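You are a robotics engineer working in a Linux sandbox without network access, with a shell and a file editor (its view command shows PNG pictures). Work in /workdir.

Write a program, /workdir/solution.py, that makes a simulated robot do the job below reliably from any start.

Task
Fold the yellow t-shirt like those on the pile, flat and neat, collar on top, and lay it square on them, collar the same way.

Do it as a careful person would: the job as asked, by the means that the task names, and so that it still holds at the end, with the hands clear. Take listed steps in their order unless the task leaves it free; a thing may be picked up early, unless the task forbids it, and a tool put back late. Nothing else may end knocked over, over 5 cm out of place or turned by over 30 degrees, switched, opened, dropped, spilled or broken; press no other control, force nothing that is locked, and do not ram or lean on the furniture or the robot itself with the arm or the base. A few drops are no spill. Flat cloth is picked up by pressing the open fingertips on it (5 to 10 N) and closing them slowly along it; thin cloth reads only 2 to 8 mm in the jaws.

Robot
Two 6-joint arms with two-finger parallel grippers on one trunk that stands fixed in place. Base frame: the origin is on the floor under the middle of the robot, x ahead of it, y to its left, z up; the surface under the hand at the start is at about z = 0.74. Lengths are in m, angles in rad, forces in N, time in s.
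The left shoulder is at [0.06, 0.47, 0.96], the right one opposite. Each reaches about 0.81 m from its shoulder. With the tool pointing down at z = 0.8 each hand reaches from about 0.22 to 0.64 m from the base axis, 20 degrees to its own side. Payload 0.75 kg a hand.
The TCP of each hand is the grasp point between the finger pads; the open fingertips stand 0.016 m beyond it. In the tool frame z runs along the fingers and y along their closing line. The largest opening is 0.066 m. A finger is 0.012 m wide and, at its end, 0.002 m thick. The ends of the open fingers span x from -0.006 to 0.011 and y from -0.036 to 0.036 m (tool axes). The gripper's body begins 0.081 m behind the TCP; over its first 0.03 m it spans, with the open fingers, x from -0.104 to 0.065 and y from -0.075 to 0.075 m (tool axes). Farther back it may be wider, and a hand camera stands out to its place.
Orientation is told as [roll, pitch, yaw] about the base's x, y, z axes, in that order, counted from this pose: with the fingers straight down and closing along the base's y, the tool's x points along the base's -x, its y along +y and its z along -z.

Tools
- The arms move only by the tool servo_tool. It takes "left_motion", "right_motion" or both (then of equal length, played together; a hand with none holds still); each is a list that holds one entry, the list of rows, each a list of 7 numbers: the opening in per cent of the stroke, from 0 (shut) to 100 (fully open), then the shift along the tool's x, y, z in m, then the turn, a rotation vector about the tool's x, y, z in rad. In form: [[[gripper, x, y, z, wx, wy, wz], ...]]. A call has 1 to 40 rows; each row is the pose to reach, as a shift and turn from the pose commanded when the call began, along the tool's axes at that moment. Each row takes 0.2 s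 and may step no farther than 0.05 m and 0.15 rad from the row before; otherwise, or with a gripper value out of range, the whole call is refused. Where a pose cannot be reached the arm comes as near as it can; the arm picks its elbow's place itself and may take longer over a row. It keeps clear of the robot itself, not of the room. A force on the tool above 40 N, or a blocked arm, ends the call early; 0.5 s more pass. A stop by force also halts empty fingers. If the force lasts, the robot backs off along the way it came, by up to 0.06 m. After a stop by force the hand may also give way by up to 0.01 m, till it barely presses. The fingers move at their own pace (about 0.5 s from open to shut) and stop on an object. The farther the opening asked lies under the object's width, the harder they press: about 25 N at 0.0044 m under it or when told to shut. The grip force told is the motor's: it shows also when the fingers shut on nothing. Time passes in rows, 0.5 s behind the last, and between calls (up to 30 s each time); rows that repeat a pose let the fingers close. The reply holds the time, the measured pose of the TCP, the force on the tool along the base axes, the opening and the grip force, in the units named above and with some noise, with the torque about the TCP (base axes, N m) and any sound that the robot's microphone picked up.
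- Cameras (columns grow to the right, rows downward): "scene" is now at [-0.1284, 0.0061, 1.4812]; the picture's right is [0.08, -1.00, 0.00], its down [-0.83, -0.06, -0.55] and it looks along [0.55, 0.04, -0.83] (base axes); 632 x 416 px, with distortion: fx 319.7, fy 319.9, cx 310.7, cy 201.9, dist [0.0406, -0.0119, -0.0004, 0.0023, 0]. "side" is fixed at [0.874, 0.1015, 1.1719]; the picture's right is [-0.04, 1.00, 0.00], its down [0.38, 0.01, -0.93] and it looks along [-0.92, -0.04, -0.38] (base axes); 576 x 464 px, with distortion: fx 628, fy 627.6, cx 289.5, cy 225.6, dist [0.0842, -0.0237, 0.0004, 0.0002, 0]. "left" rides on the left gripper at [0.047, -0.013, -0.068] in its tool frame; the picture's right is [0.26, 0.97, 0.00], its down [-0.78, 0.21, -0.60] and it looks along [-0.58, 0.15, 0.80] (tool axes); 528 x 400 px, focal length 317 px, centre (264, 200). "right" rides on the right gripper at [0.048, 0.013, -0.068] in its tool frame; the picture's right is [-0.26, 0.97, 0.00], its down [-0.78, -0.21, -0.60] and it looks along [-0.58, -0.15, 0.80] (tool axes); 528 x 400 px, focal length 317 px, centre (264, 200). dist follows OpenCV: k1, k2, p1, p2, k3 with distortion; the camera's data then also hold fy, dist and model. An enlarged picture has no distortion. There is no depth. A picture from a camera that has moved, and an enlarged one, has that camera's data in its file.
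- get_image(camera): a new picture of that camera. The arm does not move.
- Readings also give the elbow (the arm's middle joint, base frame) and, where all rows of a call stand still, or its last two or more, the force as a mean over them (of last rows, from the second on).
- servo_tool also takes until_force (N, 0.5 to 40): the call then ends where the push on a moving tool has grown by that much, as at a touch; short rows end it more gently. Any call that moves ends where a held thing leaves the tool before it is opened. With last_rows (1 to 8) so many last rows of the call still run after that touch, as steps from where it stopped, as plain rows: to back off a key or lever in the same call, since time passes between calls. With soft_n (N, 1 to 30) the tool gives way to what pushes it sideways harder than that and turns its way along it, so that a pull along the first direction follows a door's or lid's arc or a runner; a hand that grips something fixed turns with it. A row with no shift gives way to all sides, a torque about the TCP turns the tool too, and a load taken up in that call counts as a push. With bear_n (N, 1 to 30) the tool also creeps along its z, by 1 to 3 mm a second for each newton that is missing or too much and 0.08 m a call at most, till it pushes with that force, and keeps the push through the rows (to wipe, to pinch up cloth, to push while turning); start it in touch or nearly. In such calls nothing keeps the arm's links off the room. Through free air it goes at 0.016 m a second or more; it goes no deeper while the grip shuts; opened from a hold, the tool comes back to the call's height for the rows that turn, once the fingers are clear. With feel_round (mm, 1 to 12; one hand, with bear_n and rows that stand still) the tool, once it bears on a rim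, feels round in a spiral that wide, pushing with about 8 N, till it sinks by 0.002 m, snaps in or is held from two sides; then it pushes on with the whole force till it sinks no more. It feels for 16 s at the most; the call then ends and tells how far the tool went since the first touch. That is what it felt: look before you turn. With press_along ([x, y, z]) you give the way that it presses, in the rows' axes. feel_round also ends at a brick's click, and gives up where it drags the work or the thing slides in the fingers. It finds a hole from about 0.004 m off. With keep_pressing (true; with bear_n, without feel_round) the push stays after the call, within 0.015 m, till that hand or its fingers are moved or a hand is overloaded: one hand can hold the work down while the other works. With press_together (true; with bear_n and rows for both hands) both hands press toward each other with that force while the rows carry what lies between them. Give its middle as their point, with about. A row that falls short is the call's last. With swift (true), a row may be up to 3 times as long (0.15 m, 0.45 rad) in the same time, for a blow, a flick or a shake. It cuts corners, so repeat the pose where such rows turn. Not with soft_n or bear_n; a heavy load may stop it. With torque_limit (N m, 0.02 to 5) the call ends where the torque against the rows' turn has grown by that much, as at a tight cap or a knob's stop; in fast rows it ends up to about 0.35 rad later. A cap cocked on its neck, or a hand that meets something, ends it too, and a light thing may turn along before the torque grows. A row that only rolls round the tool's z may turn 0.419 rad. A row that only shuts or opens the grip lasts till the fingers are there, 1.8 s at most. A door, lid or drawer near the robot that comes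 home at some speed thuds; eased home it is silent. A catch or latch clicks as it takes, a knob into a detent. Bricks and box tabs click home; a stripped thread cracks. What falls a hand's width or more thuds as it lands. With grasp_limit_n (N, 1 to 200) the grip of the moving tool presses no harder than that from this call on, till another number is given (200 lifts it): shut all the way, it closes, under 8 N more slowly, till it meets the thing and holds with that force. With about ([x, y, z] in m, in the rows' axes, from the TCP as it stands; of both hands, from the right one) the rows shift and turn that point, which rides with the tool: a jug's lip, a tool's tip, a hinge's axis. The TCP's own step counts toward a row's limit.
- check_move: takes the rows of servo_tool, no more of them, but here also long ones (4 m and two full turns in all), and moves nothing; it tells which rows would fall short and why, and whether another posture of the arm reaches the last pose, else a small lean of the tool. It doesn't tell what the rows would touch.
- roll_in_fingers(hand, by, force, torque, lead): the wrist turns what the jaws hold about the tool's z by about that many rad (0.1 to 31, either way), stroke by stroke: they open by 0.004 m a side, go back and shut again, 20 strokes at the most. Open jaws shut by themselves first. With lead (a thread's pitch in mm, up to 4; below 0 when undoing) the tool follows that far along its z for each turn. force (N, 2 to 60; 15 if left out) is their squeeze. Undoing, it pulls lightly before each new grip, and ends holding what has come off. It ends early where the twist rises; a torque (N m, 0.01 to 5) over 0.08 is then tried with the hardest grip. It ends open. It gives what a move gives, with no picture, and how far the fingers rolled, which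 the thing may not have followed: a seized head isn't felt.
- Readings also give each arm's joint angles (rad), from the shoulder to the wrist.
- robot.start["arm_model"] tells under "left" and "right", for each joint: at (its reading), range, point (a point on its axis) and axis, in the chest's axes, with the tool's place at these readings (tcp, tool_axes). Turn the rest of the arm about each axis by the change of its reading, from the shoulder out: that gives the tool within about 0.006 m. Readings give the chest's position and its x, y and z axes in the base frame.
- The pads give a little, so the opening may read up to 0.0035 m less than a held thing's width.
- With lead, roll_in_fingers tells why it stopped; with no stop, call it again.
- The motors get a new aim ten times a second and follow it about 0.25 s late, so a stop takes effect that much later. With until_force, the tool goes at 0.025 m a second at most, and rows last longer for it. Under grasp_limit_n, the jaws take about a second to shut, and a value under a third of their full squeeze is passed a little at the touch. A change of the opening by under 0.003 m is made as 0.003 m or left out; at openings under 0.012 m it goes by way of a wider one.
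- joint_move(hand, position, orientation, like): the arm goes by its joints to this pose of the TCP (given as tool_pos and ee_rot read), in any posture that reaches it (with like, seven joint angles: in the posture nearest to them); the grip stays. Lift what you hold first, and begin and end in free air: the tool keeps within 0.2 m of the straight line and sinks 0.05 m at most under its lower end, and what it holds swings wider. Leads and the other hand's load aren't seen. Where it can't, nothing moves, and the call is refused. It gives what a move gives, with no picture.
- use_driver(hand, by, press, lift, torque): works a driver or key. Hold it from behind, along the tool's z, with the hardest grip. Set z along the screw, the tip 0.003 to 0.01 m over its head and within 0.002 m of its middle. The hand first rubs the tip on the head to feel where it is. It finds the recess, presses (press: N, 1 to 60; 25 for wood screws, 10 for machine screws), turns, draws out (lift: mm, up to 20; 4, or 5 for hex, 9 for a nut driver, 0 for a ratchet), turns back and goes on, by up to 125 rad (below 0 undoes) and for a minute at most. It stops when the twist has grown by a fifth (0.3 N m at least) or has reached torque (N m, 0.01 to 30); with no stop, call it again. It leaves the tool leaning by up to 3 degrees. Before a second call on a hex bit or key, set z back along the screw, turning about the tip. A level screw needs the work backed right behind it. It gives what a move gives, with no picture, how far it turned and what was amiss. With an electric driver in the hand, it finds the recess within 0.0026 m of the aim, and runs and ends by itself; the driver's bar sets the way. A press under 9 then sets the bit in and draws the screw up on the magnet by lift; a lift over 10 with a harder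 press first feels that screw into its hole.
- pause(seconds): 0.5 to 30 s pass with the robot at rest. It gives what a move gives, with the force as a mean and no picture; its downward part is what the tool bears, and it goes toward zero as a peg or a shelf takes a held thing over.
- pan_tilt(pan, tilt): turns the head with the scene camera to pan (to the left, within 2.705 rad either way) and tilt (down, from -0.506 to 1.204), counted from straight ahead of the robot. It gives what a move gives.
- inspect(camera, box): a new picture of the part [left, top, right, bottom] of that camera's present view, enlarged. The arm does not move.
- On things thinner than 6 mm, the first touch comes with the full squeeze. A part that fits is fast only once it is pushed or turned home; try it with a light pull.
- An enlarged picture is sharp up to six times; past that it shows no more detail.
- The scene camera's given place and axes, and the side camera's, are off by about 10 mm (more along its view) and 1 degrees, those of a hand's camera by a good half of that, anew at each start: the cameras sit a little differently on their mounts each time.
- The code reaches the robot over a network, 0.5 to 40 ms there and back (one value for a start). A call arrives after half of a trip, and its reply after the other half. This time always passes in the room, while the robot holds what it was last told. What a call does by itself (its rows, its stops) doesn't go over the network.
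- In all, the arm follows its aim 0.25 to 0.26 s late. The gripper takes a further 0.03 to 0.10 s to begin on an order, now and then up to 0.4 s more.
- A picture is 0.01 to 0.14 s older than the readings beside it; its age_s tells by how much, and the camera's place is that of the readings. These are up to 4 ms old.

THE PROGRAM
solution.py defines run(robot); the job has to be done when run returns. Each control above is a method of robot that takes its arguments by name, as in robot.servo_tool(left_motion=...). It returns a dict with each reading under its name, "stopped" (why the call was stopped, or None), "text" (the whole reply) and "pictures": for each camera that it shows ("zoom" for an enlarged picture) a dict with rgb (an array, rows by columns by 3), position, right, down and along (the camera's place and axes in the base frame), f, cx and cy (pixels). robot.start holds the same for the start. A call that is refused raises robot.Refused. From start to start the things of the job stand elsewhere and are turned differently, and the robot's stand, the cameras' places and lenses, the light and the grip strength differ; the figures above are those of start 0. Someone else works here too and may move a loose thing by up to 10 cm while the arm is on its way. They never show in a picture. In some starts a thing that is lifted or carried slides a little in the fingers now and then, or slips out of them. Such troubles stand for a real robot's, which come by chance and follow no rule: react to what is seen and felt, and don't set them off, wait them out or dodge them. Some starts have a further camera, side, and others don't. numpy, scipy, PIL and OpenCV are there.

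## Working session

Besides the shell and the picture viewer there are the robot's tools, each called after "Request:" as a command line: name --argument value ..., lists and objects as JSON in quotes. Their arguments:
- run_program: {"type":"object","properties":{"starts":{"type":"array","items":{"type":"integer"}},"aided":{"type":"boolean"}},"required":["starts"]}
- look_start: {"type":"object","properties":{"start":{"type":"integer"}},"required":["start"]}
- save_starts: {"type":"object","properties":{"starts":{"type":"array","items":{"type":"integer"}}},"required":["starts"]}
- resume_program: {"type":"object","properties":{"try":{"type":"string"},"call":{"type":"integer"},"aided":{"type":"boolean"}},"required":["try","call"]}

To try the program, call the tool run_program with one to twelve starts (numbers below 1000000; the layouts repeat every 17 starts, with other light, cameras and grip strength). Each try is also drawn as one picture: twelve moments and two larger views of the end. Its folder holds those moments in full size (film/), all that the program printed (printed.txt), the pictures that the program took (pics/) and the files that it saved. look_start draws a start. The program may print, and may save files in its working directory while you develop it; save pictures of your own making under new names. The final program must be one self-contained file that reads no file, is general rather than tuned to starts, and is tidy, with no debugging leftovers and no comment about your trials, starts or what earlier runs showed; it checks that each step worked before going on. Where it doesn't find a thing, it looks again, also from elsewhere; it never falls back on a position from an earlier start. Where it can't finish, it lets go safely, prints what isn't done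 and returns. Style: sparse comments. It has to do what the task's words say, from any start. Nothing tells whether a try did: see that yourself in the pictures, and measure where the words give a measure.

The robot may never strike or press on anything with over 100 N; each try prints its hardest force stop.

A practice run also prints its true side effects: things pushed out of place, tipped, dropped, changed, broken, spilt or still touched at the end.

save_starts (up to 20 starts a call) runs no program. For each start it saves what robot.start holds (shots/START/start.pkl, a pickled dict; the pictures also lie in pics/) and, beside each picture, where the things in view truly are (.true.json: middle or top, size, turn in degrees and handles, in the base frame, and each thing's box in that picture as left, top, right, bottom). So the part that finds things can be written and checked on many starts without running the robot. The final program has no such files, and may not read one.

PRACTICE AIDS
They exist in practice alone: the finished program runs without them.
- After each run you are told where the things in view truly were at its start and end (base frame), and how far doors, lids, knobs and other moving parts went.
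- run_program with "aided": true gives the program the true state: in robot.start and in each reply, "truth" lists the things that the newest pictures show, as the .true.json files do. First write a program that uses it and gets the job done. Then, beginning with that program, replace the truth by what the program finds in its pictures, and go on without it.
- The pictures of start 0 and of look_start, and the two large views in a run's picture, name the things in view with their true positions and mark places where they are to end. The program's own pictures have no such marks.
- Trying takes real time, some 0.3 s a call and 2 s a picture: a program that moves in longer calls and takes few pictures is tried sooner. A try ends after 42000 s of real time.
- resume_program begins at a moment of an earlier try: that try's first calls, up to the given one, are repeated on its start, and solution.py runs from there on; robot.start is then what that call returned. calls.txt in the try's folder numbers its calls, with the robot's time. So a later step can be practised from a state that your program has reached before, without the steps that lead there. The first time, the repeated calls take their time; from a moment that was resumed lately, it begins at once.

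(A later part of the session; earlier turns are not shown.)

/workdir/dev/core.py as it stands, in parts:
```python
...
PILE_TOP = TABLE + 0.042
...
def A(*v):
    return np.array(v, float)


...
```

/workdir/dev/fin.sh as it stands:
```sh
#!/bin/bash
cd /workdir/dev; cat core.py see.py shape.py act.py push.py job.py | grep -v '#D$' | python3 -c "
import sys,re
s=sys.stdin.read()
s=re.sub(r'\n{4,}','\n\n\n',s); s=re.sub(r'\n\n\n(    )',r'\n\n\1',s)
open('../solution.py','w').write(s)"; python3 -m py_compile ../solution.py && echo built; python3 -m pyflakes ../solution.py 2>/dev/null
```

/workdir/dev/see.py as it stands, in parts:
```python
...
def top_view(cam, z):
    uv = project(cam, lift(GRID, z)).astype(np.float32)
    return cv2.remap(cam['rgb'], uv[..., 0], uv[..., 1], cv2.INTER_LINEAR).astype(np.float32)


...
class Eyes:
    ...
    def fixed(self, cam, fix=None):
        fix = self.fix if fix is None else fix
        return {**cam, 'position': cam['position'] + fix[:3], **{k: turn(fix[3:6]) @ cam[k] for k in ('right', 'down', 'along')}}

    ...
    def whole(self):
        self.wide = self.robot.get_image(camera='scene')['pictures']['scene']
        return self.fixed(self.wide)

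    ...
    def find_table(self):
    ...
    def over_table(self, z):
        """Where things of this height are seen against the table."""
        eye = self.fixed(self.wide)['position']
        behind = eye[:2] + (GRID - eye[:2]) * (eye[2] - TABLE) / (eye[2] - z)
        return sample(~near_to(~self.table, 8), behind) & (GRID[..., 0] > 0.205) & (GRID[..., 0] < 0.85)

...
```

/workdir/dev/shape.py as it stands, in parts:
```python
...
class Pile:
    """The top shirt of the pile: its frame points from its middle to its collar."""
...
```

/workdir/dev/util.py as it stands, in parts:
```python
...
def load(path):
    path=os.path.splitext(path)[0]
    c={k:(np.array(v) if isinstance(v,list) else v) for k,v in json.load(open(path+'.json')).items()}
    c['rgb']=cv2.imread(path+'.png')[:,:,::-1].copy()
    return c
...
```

```bash
cd /workdir/dev; ./fin.sh; python3 dry.py 0:redo 1 2 3 4 5 6 7 8 10 11 12 13 14 15 16 2>&1 | grep -v '^--' | tail -80; cat piles.py
```

```text
built
===== 0:redo
Setback: the shirt does not lie square on the pile
Done: the folded shirt lies on the pile.
   end t 305 off [-0.004 -0.012] 2
===== 1
Done: the folded shirt lies on the pile.
   end t 104 off [-0.011  0.006] -8
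===== 2
Done: the folded shirt lies on the pile.
   end t 102 off [0. 0.] -4
===== 3
Done: the folded shirt lies on the pile.
   end t 108 off [0.001 0.002] 0
===== 4
Done: the folded shirt lies on the pile.
   end t 111 off [-0.002  0.002] 5
===== 5
Done: the folded shirt lies on the pile.
   end t 111 off [ 0.005 -0.006] -1
===== 6
Done: the folded shirt lies on the pile.
   end t 110 off [ 0.001 -0.008] 8
===== 7
JOINT right [ 0.351 -0.572  0.957] [-0.48  1.5  -0.39  0.25  1.17 -1.35] 0.62
Done: the folded shirt lies on the pile.
   end t 111 off [0.005 0.011] -2
===== 8
Done: the folded shirt lies on the pile.
   end t 121 off [0.016 0.004] -5
===== 10
Done: the folded shirt lies on the pile.
   end t 110 off [0.003 0.007] 2
===== 11
Done: the folded shirt lies on the pile.
   end t 111 off [-0.008  0.005] 1
===== 12
Done: the folded shirt lies on the pile.
   end t 117 off [ 0.015 -0.007] -3
===== 13
Done: the folded shirt lies on the pile.
   end t 125 off [-0.012  0.008] 13
===== 14
JOINT right [ 0.309 -0.015  0.798] [ 0.94  0.81 -0.91  1.64  0.33 -0.22] 0.79
Done: the folded shirt lies on the pile.
   end t 95 off [-0.012  0.005] -3
===== 15
Done: the folded shirt lies on the pile.
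   end t 116 off [-0.011  0.001] 7
===== 16
JOINT right [ 0.312 -0.04   0.798] [ 0.88  0.84 -0.94  1.62  0.4  -0.29] 0.64
Done: the folded shirt lies on the pile.
   end t 111 off [-0.006 -0.001] 5
from util import *
for k in range(17):
    T=json.load(open(f'/workdir/shots/{k}/pics/000_scene.true.json'))['things']
    if k==0: print(json.dumps(T))
    o=[]
    for t in T:
        if 'folded' in t['name']:
            a=np.radians(t.get('yaw',t.get('turn',0)))+np.pi/2; c=np.array(t['centre'][:2]); u,v=way(a),way(a+np.pi/2)
            o.append((t['name'][7:12],c,round(np.degrees(a)),(c+0.1145*u+0.0945*v).round(2),(c-0.1145*u+0.0945*v).round(2)))
    print(k,*o)
```

```bash
cd /workdir/runs; ls | tail -40; ls 014_start43 | head -60; ls 014_start43/pics | head -30
```

```text
012_start10
012_start11
012_start13
012_start16
012_start2
012_start3
012_start4
012_start5
012_start6
012_start7
012_start9
013_start18
013_start19
013_start22
013_start23
013_start24
013_start25
013_start26
013_start28
013_start29
013_start30
013_start31
013_start32
014_start35
014_start36
014_start39
014_start40
014_start41
014_start42
014_start43
014_start45
014_start46
014_start47
014_start48
014_start49
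015_start43
016_start43
017_start43
018_start43
019_start43
calls.txt
film
film.png
log.txt
pics
printed.txt
solution.py
v01_state.json
v01_state_raw.png
v02_drawn.json
v02_drawn_raw.png
v03_state.json
v03_state_raw.png
v04_laid.json
v04_laid_raw.png
v05_sides.json
v05_sides_raw.png
v06_flap.json
v06_flap_raw.png
v07_sides.json
v07_sides_raw.png
v08_flap.json
v08_flap_raw.png
v09_sides.json
v09_sides_raw.png
v10_raised.jpg
v11_raised.json
v11_raised_raw.png
v12_landedG.json
v12_landedG_raw.png
v13_landedM.json
v13_landedM_raw.png
v14_landedH.json
v14_landedH_raw.png
v15_landedN.json
v15_landedN_raw.png
v16_landedL.json
v16_landedL_raw.png
v17_landedF.json
v17_landedF_raw.png
v18_landed.jpg
v19_bundle.json
v19_bundle_raw.png
v20_bundle.jpg
v21_bundle.json
v21_bundle_raw.png
v22_bundle.jpg
v23_towing.jpg
v24_towing.jpg
v25_short.json
v25_short_raw.png
v26_there.json
v26_there_raw.png
v27_bundle.json
v27_bundle_raw.png
v28_bundle.jpg
w10_raised.jpg
w18_landed.jpg
w20_bundle.jpg
w22_bundle.jpg
000_left.json
000_left.png
000_right.json
000_right.png
000_scene.json
000_scene.png
000_side.json
000_side.png
003_scene.json
003_scene.png
006_zoom.json
006_zoom.png
007_zoom.json
007_zoom.png
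010_zoom.json
010_zoom.png
011_zoom.json
011_zoom.png
015_zoom.json
015_zoom.png
016_zoom.json
016_zoom.png
019_zoom.json
019_zoom.png
020_zoom.json
020_zoom.png
022_scene.json
022_scene.png
023_scene.json
023_scene.png
```

```bash
cd /workdir/dev; cat > pg.py <<'EOF'
from util import *
log=lambda *a: None
exec(open('see.py').read()); exec(open('shape.py').read())
for d in sorted(glob.glob('/workdir/runs/01[234]_start*')):
    try: fix=np.array(json.load(open(sorted(glob.glob(d+'/v*_state.json'))[0]))['fix'])
    except Exception as e: print(d,e); continue
    fs=sorted(glob.glob(d+'/pics/*.png')); sc=[f for f in fs if 'scene' in f and int(os.path.basename(f)[:3])>15]
    e=Eyes.__new__(Eyes); e.fix=fix; e.wide=load(sc[0]); e.whole=lambda:e.fixed(e.wide); e.find_table()
    z=PILE_TOP-0.007; tb=e.over_table(z)
    p=Pile(top_view(e.whole(),z),tb)
    zf=[f for f in fs if 'zoom' in f and f>sc[0]][0]
    q=Pile(top_view(e.fixed(load(zf)),z),tb)
    print(os.path.basename(d),p.found,getattr(p,'size',A(0)).round(3),q.found,getattr(q,'size',A(0)).round(3), q.frame.origin.round(3) if hasattr(q,'frame') else '', round(np.degrees(q.frame.angle)) if hasattr(q,'frame') else '')
EOF
python3 pg.py
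```

```text
012_start0 True [0.222 0.185] True [0.222 0.184] [ 0.506 -0.399] -13
012_start10 True [0.221 0.185] True [0.221 0.186] [ 0.505 -0.366] 7
012_start11 True [0.222 0.184] True [0.221 0.183] [ 0.468 -0.39 ] -28
012_start13 True [0.221 0.184] True [0.221 0.184] [ 0.5  -0.38] -21
012_start16 True [0.219 0.184] True [0.218 0.183] [ 0.46  -0.296] -10
012_start2 True [0.22  0.183] True [0.221 0.183] [ 0.432 -0.358] 23
012_start3 True [0.221 0.183] True [0.222 0.183] [ 0.474 -0.321] 15
012_start4 True [0.223 0.184] True [0.221 0.184] [ 0.414 -0.398] 16
012_start5 True [0.22  0.186] True [0.219 0.185] [ 0.393 -0.503] -16
012_start6 True [0.222 0.183] True [0.221 0.183] [ 0.4   -0.384] -24
012_start7 True [0.221 0.184] True [0.219 0.183] [ 0.392 -0.468] -24
012_start9 True [0.221 0.185] True [0.221 0.184] [ 0.388 -0.296] 25
013_start18 True [0.22  0.185] True [0.221 0.186] [ 0.41  -0.451] 30
013_start19 True [0.222 0.185] True [0.222 0.184] [ 0.43  -0.359] 21
013_start22 True [0.22  0.187] True [0.219 0.186] [ 0.393 -0.503] -16
013_start23 True [0.22  0.183] True [0.22  0.183] [ 0.399 -0.383] -24
013_start24 True [0.22  0.183] True [0.219 0.183] [ 0.392 -0.469] -22
013_start25 True [0.222 0.186] True [0.221 0.187] [ 0.513 -0.364] 15
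013_start26 True [0.222 0.183] True [0.221 0.183] [ 0.388 -0.297] 25
013_start28 True [0.222 0.185] True [0.223 0.184] [ 0.463 -0.39 ] -28
013_start29 True [0.222 0.186] True [0.22  0.185] [ 0.46  -0.357] 1
013_start30 True [0.221 0.184] True [0.22  0.183] [ 0.501 -0.379] -22
013_start31 True [0.221 0.184] True [0.222 0.184] [ 0.407 -0.258] 33
013_start32 True [0.221 0.185] True [0.221 0.182] [ 0.449 -0.368] -9
014_start35 True [0.222 0.183] True [0.223 0.181] [ 0.412 -0.454] 33
014_start36 True [0.222 0.183] True [0.222 0.183] [ 0.43  -0.359] 22
014_start39 True [0.22  0.186] True [0.22  0.186] [ 0.392 -0.504] -15
014_start40 True [0.22  0.184] True [0.221 0.181] [ 0.4   -0.384] -22
014_start41 True [0.22  0.183] True [0.219 0.184] [ 0.392 -0.467] -24
014_start42 True [0.223 0.185] True [0.224 0.185] [ 0.511 -0.367] 17
014_start43 True [0.221 0.182] True [0.222 0.184] [ 0.389 -0.295] 24
014_start45 True [0.221 0.183] True [0.222 0.184] [ 0.466 -0.391] -26
014_start46 True [0.222 0.183] True [0.22  0.186] [ 0.46  -0.357] 0
014_start47 True [0.221 0.184] True [0.219 0.183] [ 0.501 -0.379] -22
014_start48 True [0.221 0.184] True [0.221 0.183] [ 0.408 -0.258] 34
014_start49 True [0.223 0.183] True [0.221 0.182] [ 0.449 -0.368] -9
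```

```bash
cd /workdir/dev; ./mk.sh core.py e1.py see.py shape.py act.py push.py job.py; for f in core see shape act push job; do cp $f.py ${f}_020.py; done
```

```text
built
```

Request:
run_program --starts '[51,52,54,56,57,58,59,61,62,63,64,65]' --aided true

```text
start 51: the program ran to its end; ended at 195 s after 213 calls; force stops 0; side effects: none; picture: runs/020_start51/film.png
truly, at the start (base frame, m): yellow t-shirt middle [0.356, 0.144, 0.768], its own corners (two of the hem, then the upper outer ends) [[0.292, 0.159, 0.742], [0.325, 0.073, 0.742], [0.356, 0.047, 0.741], [0.308, 0.224, 0.741]], the middle of its top edge [0.456, 0.128, 0.742], 20% lying open; folded white t-shirt middle [0.507, -0.398, 0.771], turned -103.0 degrees; folded green t-shirt middle [0.505, -0.396, 0.75], turned -106.0 degrees
truly, at the end (base frame, m): yellow t-shirt middle [0.51, -0.402, 0.795], its own corners (two of the hem, then the upper outer ends) [[0.581, -0.423, 0.79], [0.576, -0.491, 0.79], [0.482, -0.44, 0.787], [0.512, -0.42, 0.8]], the middle of its top edge [0.616, -0.424, 0.789], 28% lying open; folded white t-shirt middle [0.523, -0.393, 0.771], turned -108.0 degrees; folded green t-shirt middle [0.534, -0.357, 0.75], turned -104.0 degrees
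Done: the folded shirt lies on the pile.

start 52: the program ran to its end; ended at 193 s after 203 calls; force stops 1, the hardest at 40 N; side effects: none; picture: runs/020_start52/film.png
truly, at the start (base frame, m): yellow t-shirt middle [0.31, 0.058, 0.768], its own corners (two of the hem, then the upper outer ends) [[0.25, 0.085, 0.742], [0.266, -0.005, 0.742], [0.292, -0.037, 0.741], [0.278, 0.146, 0.741]], the middle of its top edge [0.406, 0.024, 0.742], 20% lying open; folded white t-shirt middle [0.41, -0.449, 0.771], turned -60.0 degrees; folded green t-shirt middle [0.406, -0.451, 0.75], turned -62.0 degrees
truly, at the end (base frame, m): yellow t-shirt middle [0.423, -0.454, 0.794], its own corners (two of the hem, then the upper outer ends) [[0.42, -0.366, 0.792], [0.498, -0.436, 0.79], [0.449, -0.553, 0.781], [0.355, -0.385, 0.816]], the middle of its top edge [0.537, -0.403, 0.781], 32% lying open; folded white t-shirt middle [0.428, -0.448, 0.771], turned -63.0 degrees; folded green t-shirt middle [0.427, -0.451, 0.75], turned -65.0 degrees
Not quite done: the folded shirt is not the size of the others; the shirt does not lie square on the pile

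start 54: the program ran to its end; ended at 261 s after 295 calls; force stops 1, the hardest at 40 N; side effects: kid pile was pushed out of place; picture: runs/020_start54/film.png
truly, at the start (base frame, m): yellow t-shirt middle [0.407, 0.063, 0.768], its own corners (two of the hem, then the upper outer ends) [[0.342, 0.072, 0.742], [0.383, -0.01, 0.742], [0.417, -0.033, 0.741], [0.351, 0.139, 0.741]], the middle of its top edge [0.508, 0.058, 0.742], 20% lying open; folded white t-shirt middle [0.476, -0.321, 0.771], turned -75.0 degrees; folded green t-shirt middle [0.474, -0.312, 0.75], turned -78.0 degrees
truly, at the end (base frame, m): yellow t-shirt middle [0.463, -0.33, 0.796], its own corners (two of the hem, then the upper outer ends) [[0.537, -0.272, 0.79], [0.552, -0.357, 0.794], [0.437, -0.424, 0.796], [0.421, -0.26, 0.8]], the middle of its top edge [0.576, -0.338, 0.786], 30% lying open; folded green t-shirt middle [0.426, -0.347, 0.75], turned -86.0 degrees; folded white t-shirt middle [0.461, -0.328, 0.771], turned -89.0 degrees
Not quite done: the folded shirt is not the size of the others; the shirt does not lie square on the pile

start 56: the program ran to its end; ended at 207 s after 234 calls; force stops 0; side effects: none; picture: runs/020_start56/film.png
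truly, at the start (base frame, m): yellow t-shirt middle [0.369, -0.013, 0.768], its own corners (two of the hem, then the upper outer ends) [[0.304, -0.004, 0.742], [0.344, -0.087, 0.742], [0.378, -0.109, 0.741], [0.314, 0.062, 0.741]], the middle of its top edge [0.47, -0.02, 0.742], 21% lying open
truly, at the end (base frame, m): yellow t-shirt middle [0.387, -0.489, 0.795], its own corners (two of the hem, then the upper outer ends) [[0.462, -0.47, 0.792], [0.434, -0.568, 0.8], [0.327, -0.563, 0.8], [0.391, -0.377, 0.8]], the middle of its top edge [0.507, -0.534, 0.775], 32% lying open; folded white t-shirt middle [0.396, -0.485, 0.771], turned -110.0 degrees; folded green t-shirt middle [0.393, -0.487, 0.75], turned -109.0 degrees
Not quite done: the folded shirt is not the size of the others

start 57: the program ran to its end; ended at 203 s after 225 calls; force stops 2, the hardest at 52 N; side effects: none; picture: runs/020_start57/film.png
truly, at the start (base frame, m): yellow t-shirt middle [0.37, 0.004, 0.768], its own corners (two of the hem, then the upper outer ends) [[0.32, 0.046, 0.742], [0.31, -0.045, 0.742], [0.326, -0.082, 0.741], [0.364, 0.097, 0.741]], the middle of its top edge [0.452, -0.056, 0.742], 21% lying open; folded white t-shirt middle [0.399, -0.386, 0.771], turned -114.0 degrees; folded green t-shirt middle [0.397, -0.377, 0.75], turned -116.0 degrees
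truly, at the end (base frame, m): yellow t-shirt middle [0.377, -0.378, 0.795], its own corners (two of the hem, then the upper outer ends) [[0.476, -0.373, 0.79], [0.435, -0.421, 0.794], [0.343, -0.403, 0.786], [0.391, -0.27, 0.802]], the middle of its top edge [0.479, -0.423, 0.788], 28% lying open; folded white t-shirt middle [0.374, -0.375, 0.771], turned -110.0 degrees; folded green t-shirt middle [0.373, -0.378, 0.75], turned -109.0 degrees
Done: the folded shirt lies on the pile.

start 58: the program ran to its end; ended at 198 s after 214 calls; force stops 0; side effects: none; picture: runs/020_start58/film.png
truly, at the start (base frame, m): yellow t-shirt middle [0.435, 0.064, 0.768], its own corners (two of the hem, then the upper outer ends) [[0.379, 0.097, 0.742], [0.384, 0.006, 0.742], [0.407, -0.028, 0.741], [0.413, 0.155, 0.741]], the middle of its top edge [0.527, 0.02, 0.742], 21% lying open; folded white t-shirt middle [0.393, -0.471, 0.771], turned -113.0 degrees
truly, at the end (base frame, m): yellow t-shirt middle [0.377, -0.458, 0.796], its own corners (two of the hem, then the upper outer ends) [[0.481, -0.458, 0.791], [0.42, -0.54, 0.802], [0.335, -0.514, 0.802], [0.376, -0.399, 0.795]], the middle of its top edge [0.486, -0.498, 0.783], 29% lying open; folded white t-shirt middle [0.393, -0.465, 0.771], turned -114.0 degrees; folded green t-shirt middle [0.395, -0.462, 0.75], turned -114.0 degrees
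Done: the folded shirt lies on the pile.

start 59: the program ran to its end; ended at 191 s after 156 calls; force stops 0; side effects: none; picture: runs/020_start59/film.png
truly, at the start (base frame, m): yellow t-shirt middle [0.367, -0.008, 0.768], its own corners (two of the hem, then the upper outer ends) [[0.302, -0.014, 0.742], [0.361, -0.085, 0.742], [0.399, -0.099, 0.741], [0.296, 0.053, 0.741]], the middle of its top edge [0.468, 0.01, 0.742], 21% lying open
truly, at the end (base frame, m): yellow t-shirt middle [0.492, 0.035, 0.748], its own corners (two of the hem, then the upper outer ends) [[0.643, 0.141, 0.781], [0.662, -0.156, 0.751], [0.334, -0.128, 0.741], [0.449, 0.188, 0.742]], the middle of its top edge [0.312, 0.106, 0.742], 72% lying open; folded white t-shirt middle [0.512, -0.364, 0.771], turned -73.0 degrees; folded green t-shirt middle [0.51, -0.357, 0.75], turned -75.0 degrees
Setback: the shirt would not lie flat
Not done: the shirt is not folded on the pile in its place; the shirt would not lie flat

start 61: the program ran to its end; ended at 224 s after 253 calls; force stops 0; side effects: none; picture: runs/020_start61/film.png
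truly, at the start (base frame, m): yellow t-shirt middle [0.408, 0.106, 0.768], its own corners (two of the hem, then the upper outer ends) [[0.343, 0.097, 0.742], [0.405, 0.028, 0.742], [0.443, 0.016, 0.741], [0.335, 0.163, 0.741]], the middle of its top edge [0.508, 0.127, 0.742], 21% lying open; folded white t-shirt middle [0.506, -0.365, 0.771], turned -82.0 degrees; folded green t-shirt middle [0.506, -0.356, 0.75], turned -84.0 degrees
truly, at the end (base frame, m): yellow t-shirt middle [0.494, -0.374, 0.796], its own corners (two of the hem, then the upper outer ends) [[0.572, -0.329, 0.791], [0.58, -0.465, 0.789], [0.468, -0.421, 0.801], [0.475, -0.325, 0.799]], the middle of its top edge [0.608, -0.389, 0.784], 29% lying open; folded white t-shirt middle [0.501, -0.369, 0.771], turned -93.0 degrees; folded green t-shirt middle [0.505, -0.372, 0.75], turned -94.0 degrees
Done: the folded shirt lies on the pile.

start 62: the program ran to its end; ended at 270 s after 304 calls; force stops 6, the hardest at 40 N; side effects: none; picture: runs/020_start62/film.png
truly, at the start (base frame, m): yellow t-shirt middle [0.479, 0.067, 0.768], its own corners (two of the hem, then the upper outer ends) [[0.414, 0.077, 0.742], [0.453, -0.006, 0.742], [0.486, -0.029, 0.741], [0.425, 0.144, 0.741]], the middle of its top edge [0.58, 0.058, 0.742], 20% lying open; folded white t-shirt middle [0.467, -0.392, 0.771], turned -119.0 degrees; folded green t-shirt middle [0.465, -0.384, 0.75], turned -121.0 degrees
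truly, at the end (base frame, m): yellow t-shirt middle [0.425, -0.349, 0.797], its own corners (two of the hem, then the upper outer ends) [[0.52, -0.382, 0.801], [0.471, -0.483, 0.789], [0.357, -0.387, 0.799], [0.417, -0.258, 0.8]], the middle of its top edge [0.505, -0.405, 0.8], 28% lying open; folded white t-shirt middle [0.434, -0.351, 0.771], turned -117.0 degrees; folded green t-shirt middle [0.44, -0.354, 0.75], turned -116.0 degrees
Not quite done: the pile is not quite back in its place; the shirt does not lie square on the pile

start 63: the program ran to its end; ended at 190 s after 203 calls; force stops 0; side effects: none; picture: runs/020_start63/film.png
truly, at the start (base frame, m): yellow t-shirt middle [0.42, 0.076, 0.768], its own corners (two of the hem, then the upper outer ends) [[0.355, 0.088, 0.742], [0.392, 0.004, 0.742], [0.425, -0.021, 0.741], [0.368, 0.154, 0.741]], the middle of its top edge [0.521, 0.065, 0.742], 20% lying open; folded white t-shirt middle [0.461, -0.359, 0.771], turned -88.0 degrees; folded green t-shirt middle [0.459, -0.355, 0.75], turned -90.0 degrees
truly, at the end (base frame, m): yellow t-shirt middle [0.438, -0.356, 0.796], its own corners (two of the hem, then the upper outer ends) [[0.523, -0.336, 0.792], [0.512, -0.387, 0.789], [0.418, -0.402, 0.787], [0.389, -0.277, 0.802]], the middle of its top edge [0.546, -0.359, 0.789], 28% lying open; folded white t-shirt middle [0.442, -0.359, 0.771], turned -90.0 degrees; folded green t-shirt middle [0.452, -0.356, 0.75], turned -89.0 degrees
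Done: the folded shirt lies on the pile.

start 64: the program ran to its end; ended at 176 s after 203 calls; force stops 0; side effects: kid pile was pushed out of place; picture: runs/020_start64/film.png
truly, at the start (base frame, m): yellow t-shirt middle [0.43, 0.149, 0.768], its own corners (two of the hem, then the upper outer ends) [[0.367, 0.166, 0.742], [0.397, 0.079, 0.742], [0.427, 0.052, 0.741], [0.385, 0.231, 0.741]], the middle of its top edge [0.53, 0.13, 0.742], 20% lying open
truly, at the end (base frame, m): yellow t-shirt middle [0.506, -0.373, 0.794], its own corners (two of the hem, then the upper outer ends) [[0.627, -0.334, 0.776], [0.553, -0.428, 0.791], [0.52, -0.378, 0.792], [0.517, -0.38, 0.794]], the middle of its top edge [0.602, -0.418, 0.774], 29% lying open; folded white t-shirt middle [0.487, -0.37, 0.771], turned -113.0 degrees; folded green t-shirt middle [0.558, -0.39, 0.75], turned -113.0 degrees
Not quite done: the front does not show in the middle

start 65: the program ran to its end; ended at 21 s after 33 calls; force stops 0; side effects: none; picture: runs/020_start65/film.png
truly, at the start (base frame, m): yellow t-shirt middle [0.363, 0.149, 0.768], its own corners (two of the hem, then the upper outer ends) [[0.304, 0.177, 0.742], [0.317, 0.086, 0.742], [0.342, 0.054, 0.741], [0.334, 0.237, 0.741]], the middle of its top edge [0.458, 0.111, 0.742], 20% lying open; folded white t-shirt middle [0.406, -0.255, 0.771], turned -57.0 degrees; folded green t-shirt middle [0.402, -0.256, 0.75], turned -59.0 degrees
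truly, at the end (base frame, m): yellow t-shirt middle [0.363, 0.149, 0.768], its own corners (two of the hem, then the upper outer ends) [[0.304, 0.177, 0.742], [0.317, 0.086, 0.742], [0.342, 0.054, 0.741], [0.334, 0.237, 0.741]], the middle of its top edge [0.458, 0.111, 0.742], 20% lying open; folded white t-shirt middle [0.406, -0.255, 0.771], turned -57.0 degrees; folded green t-shirt middle [0.402, -0.256, 0.75], turned -59.0 degrees
Not done: the shirt is not folded on the pile in its place; the pile is not in sight
```

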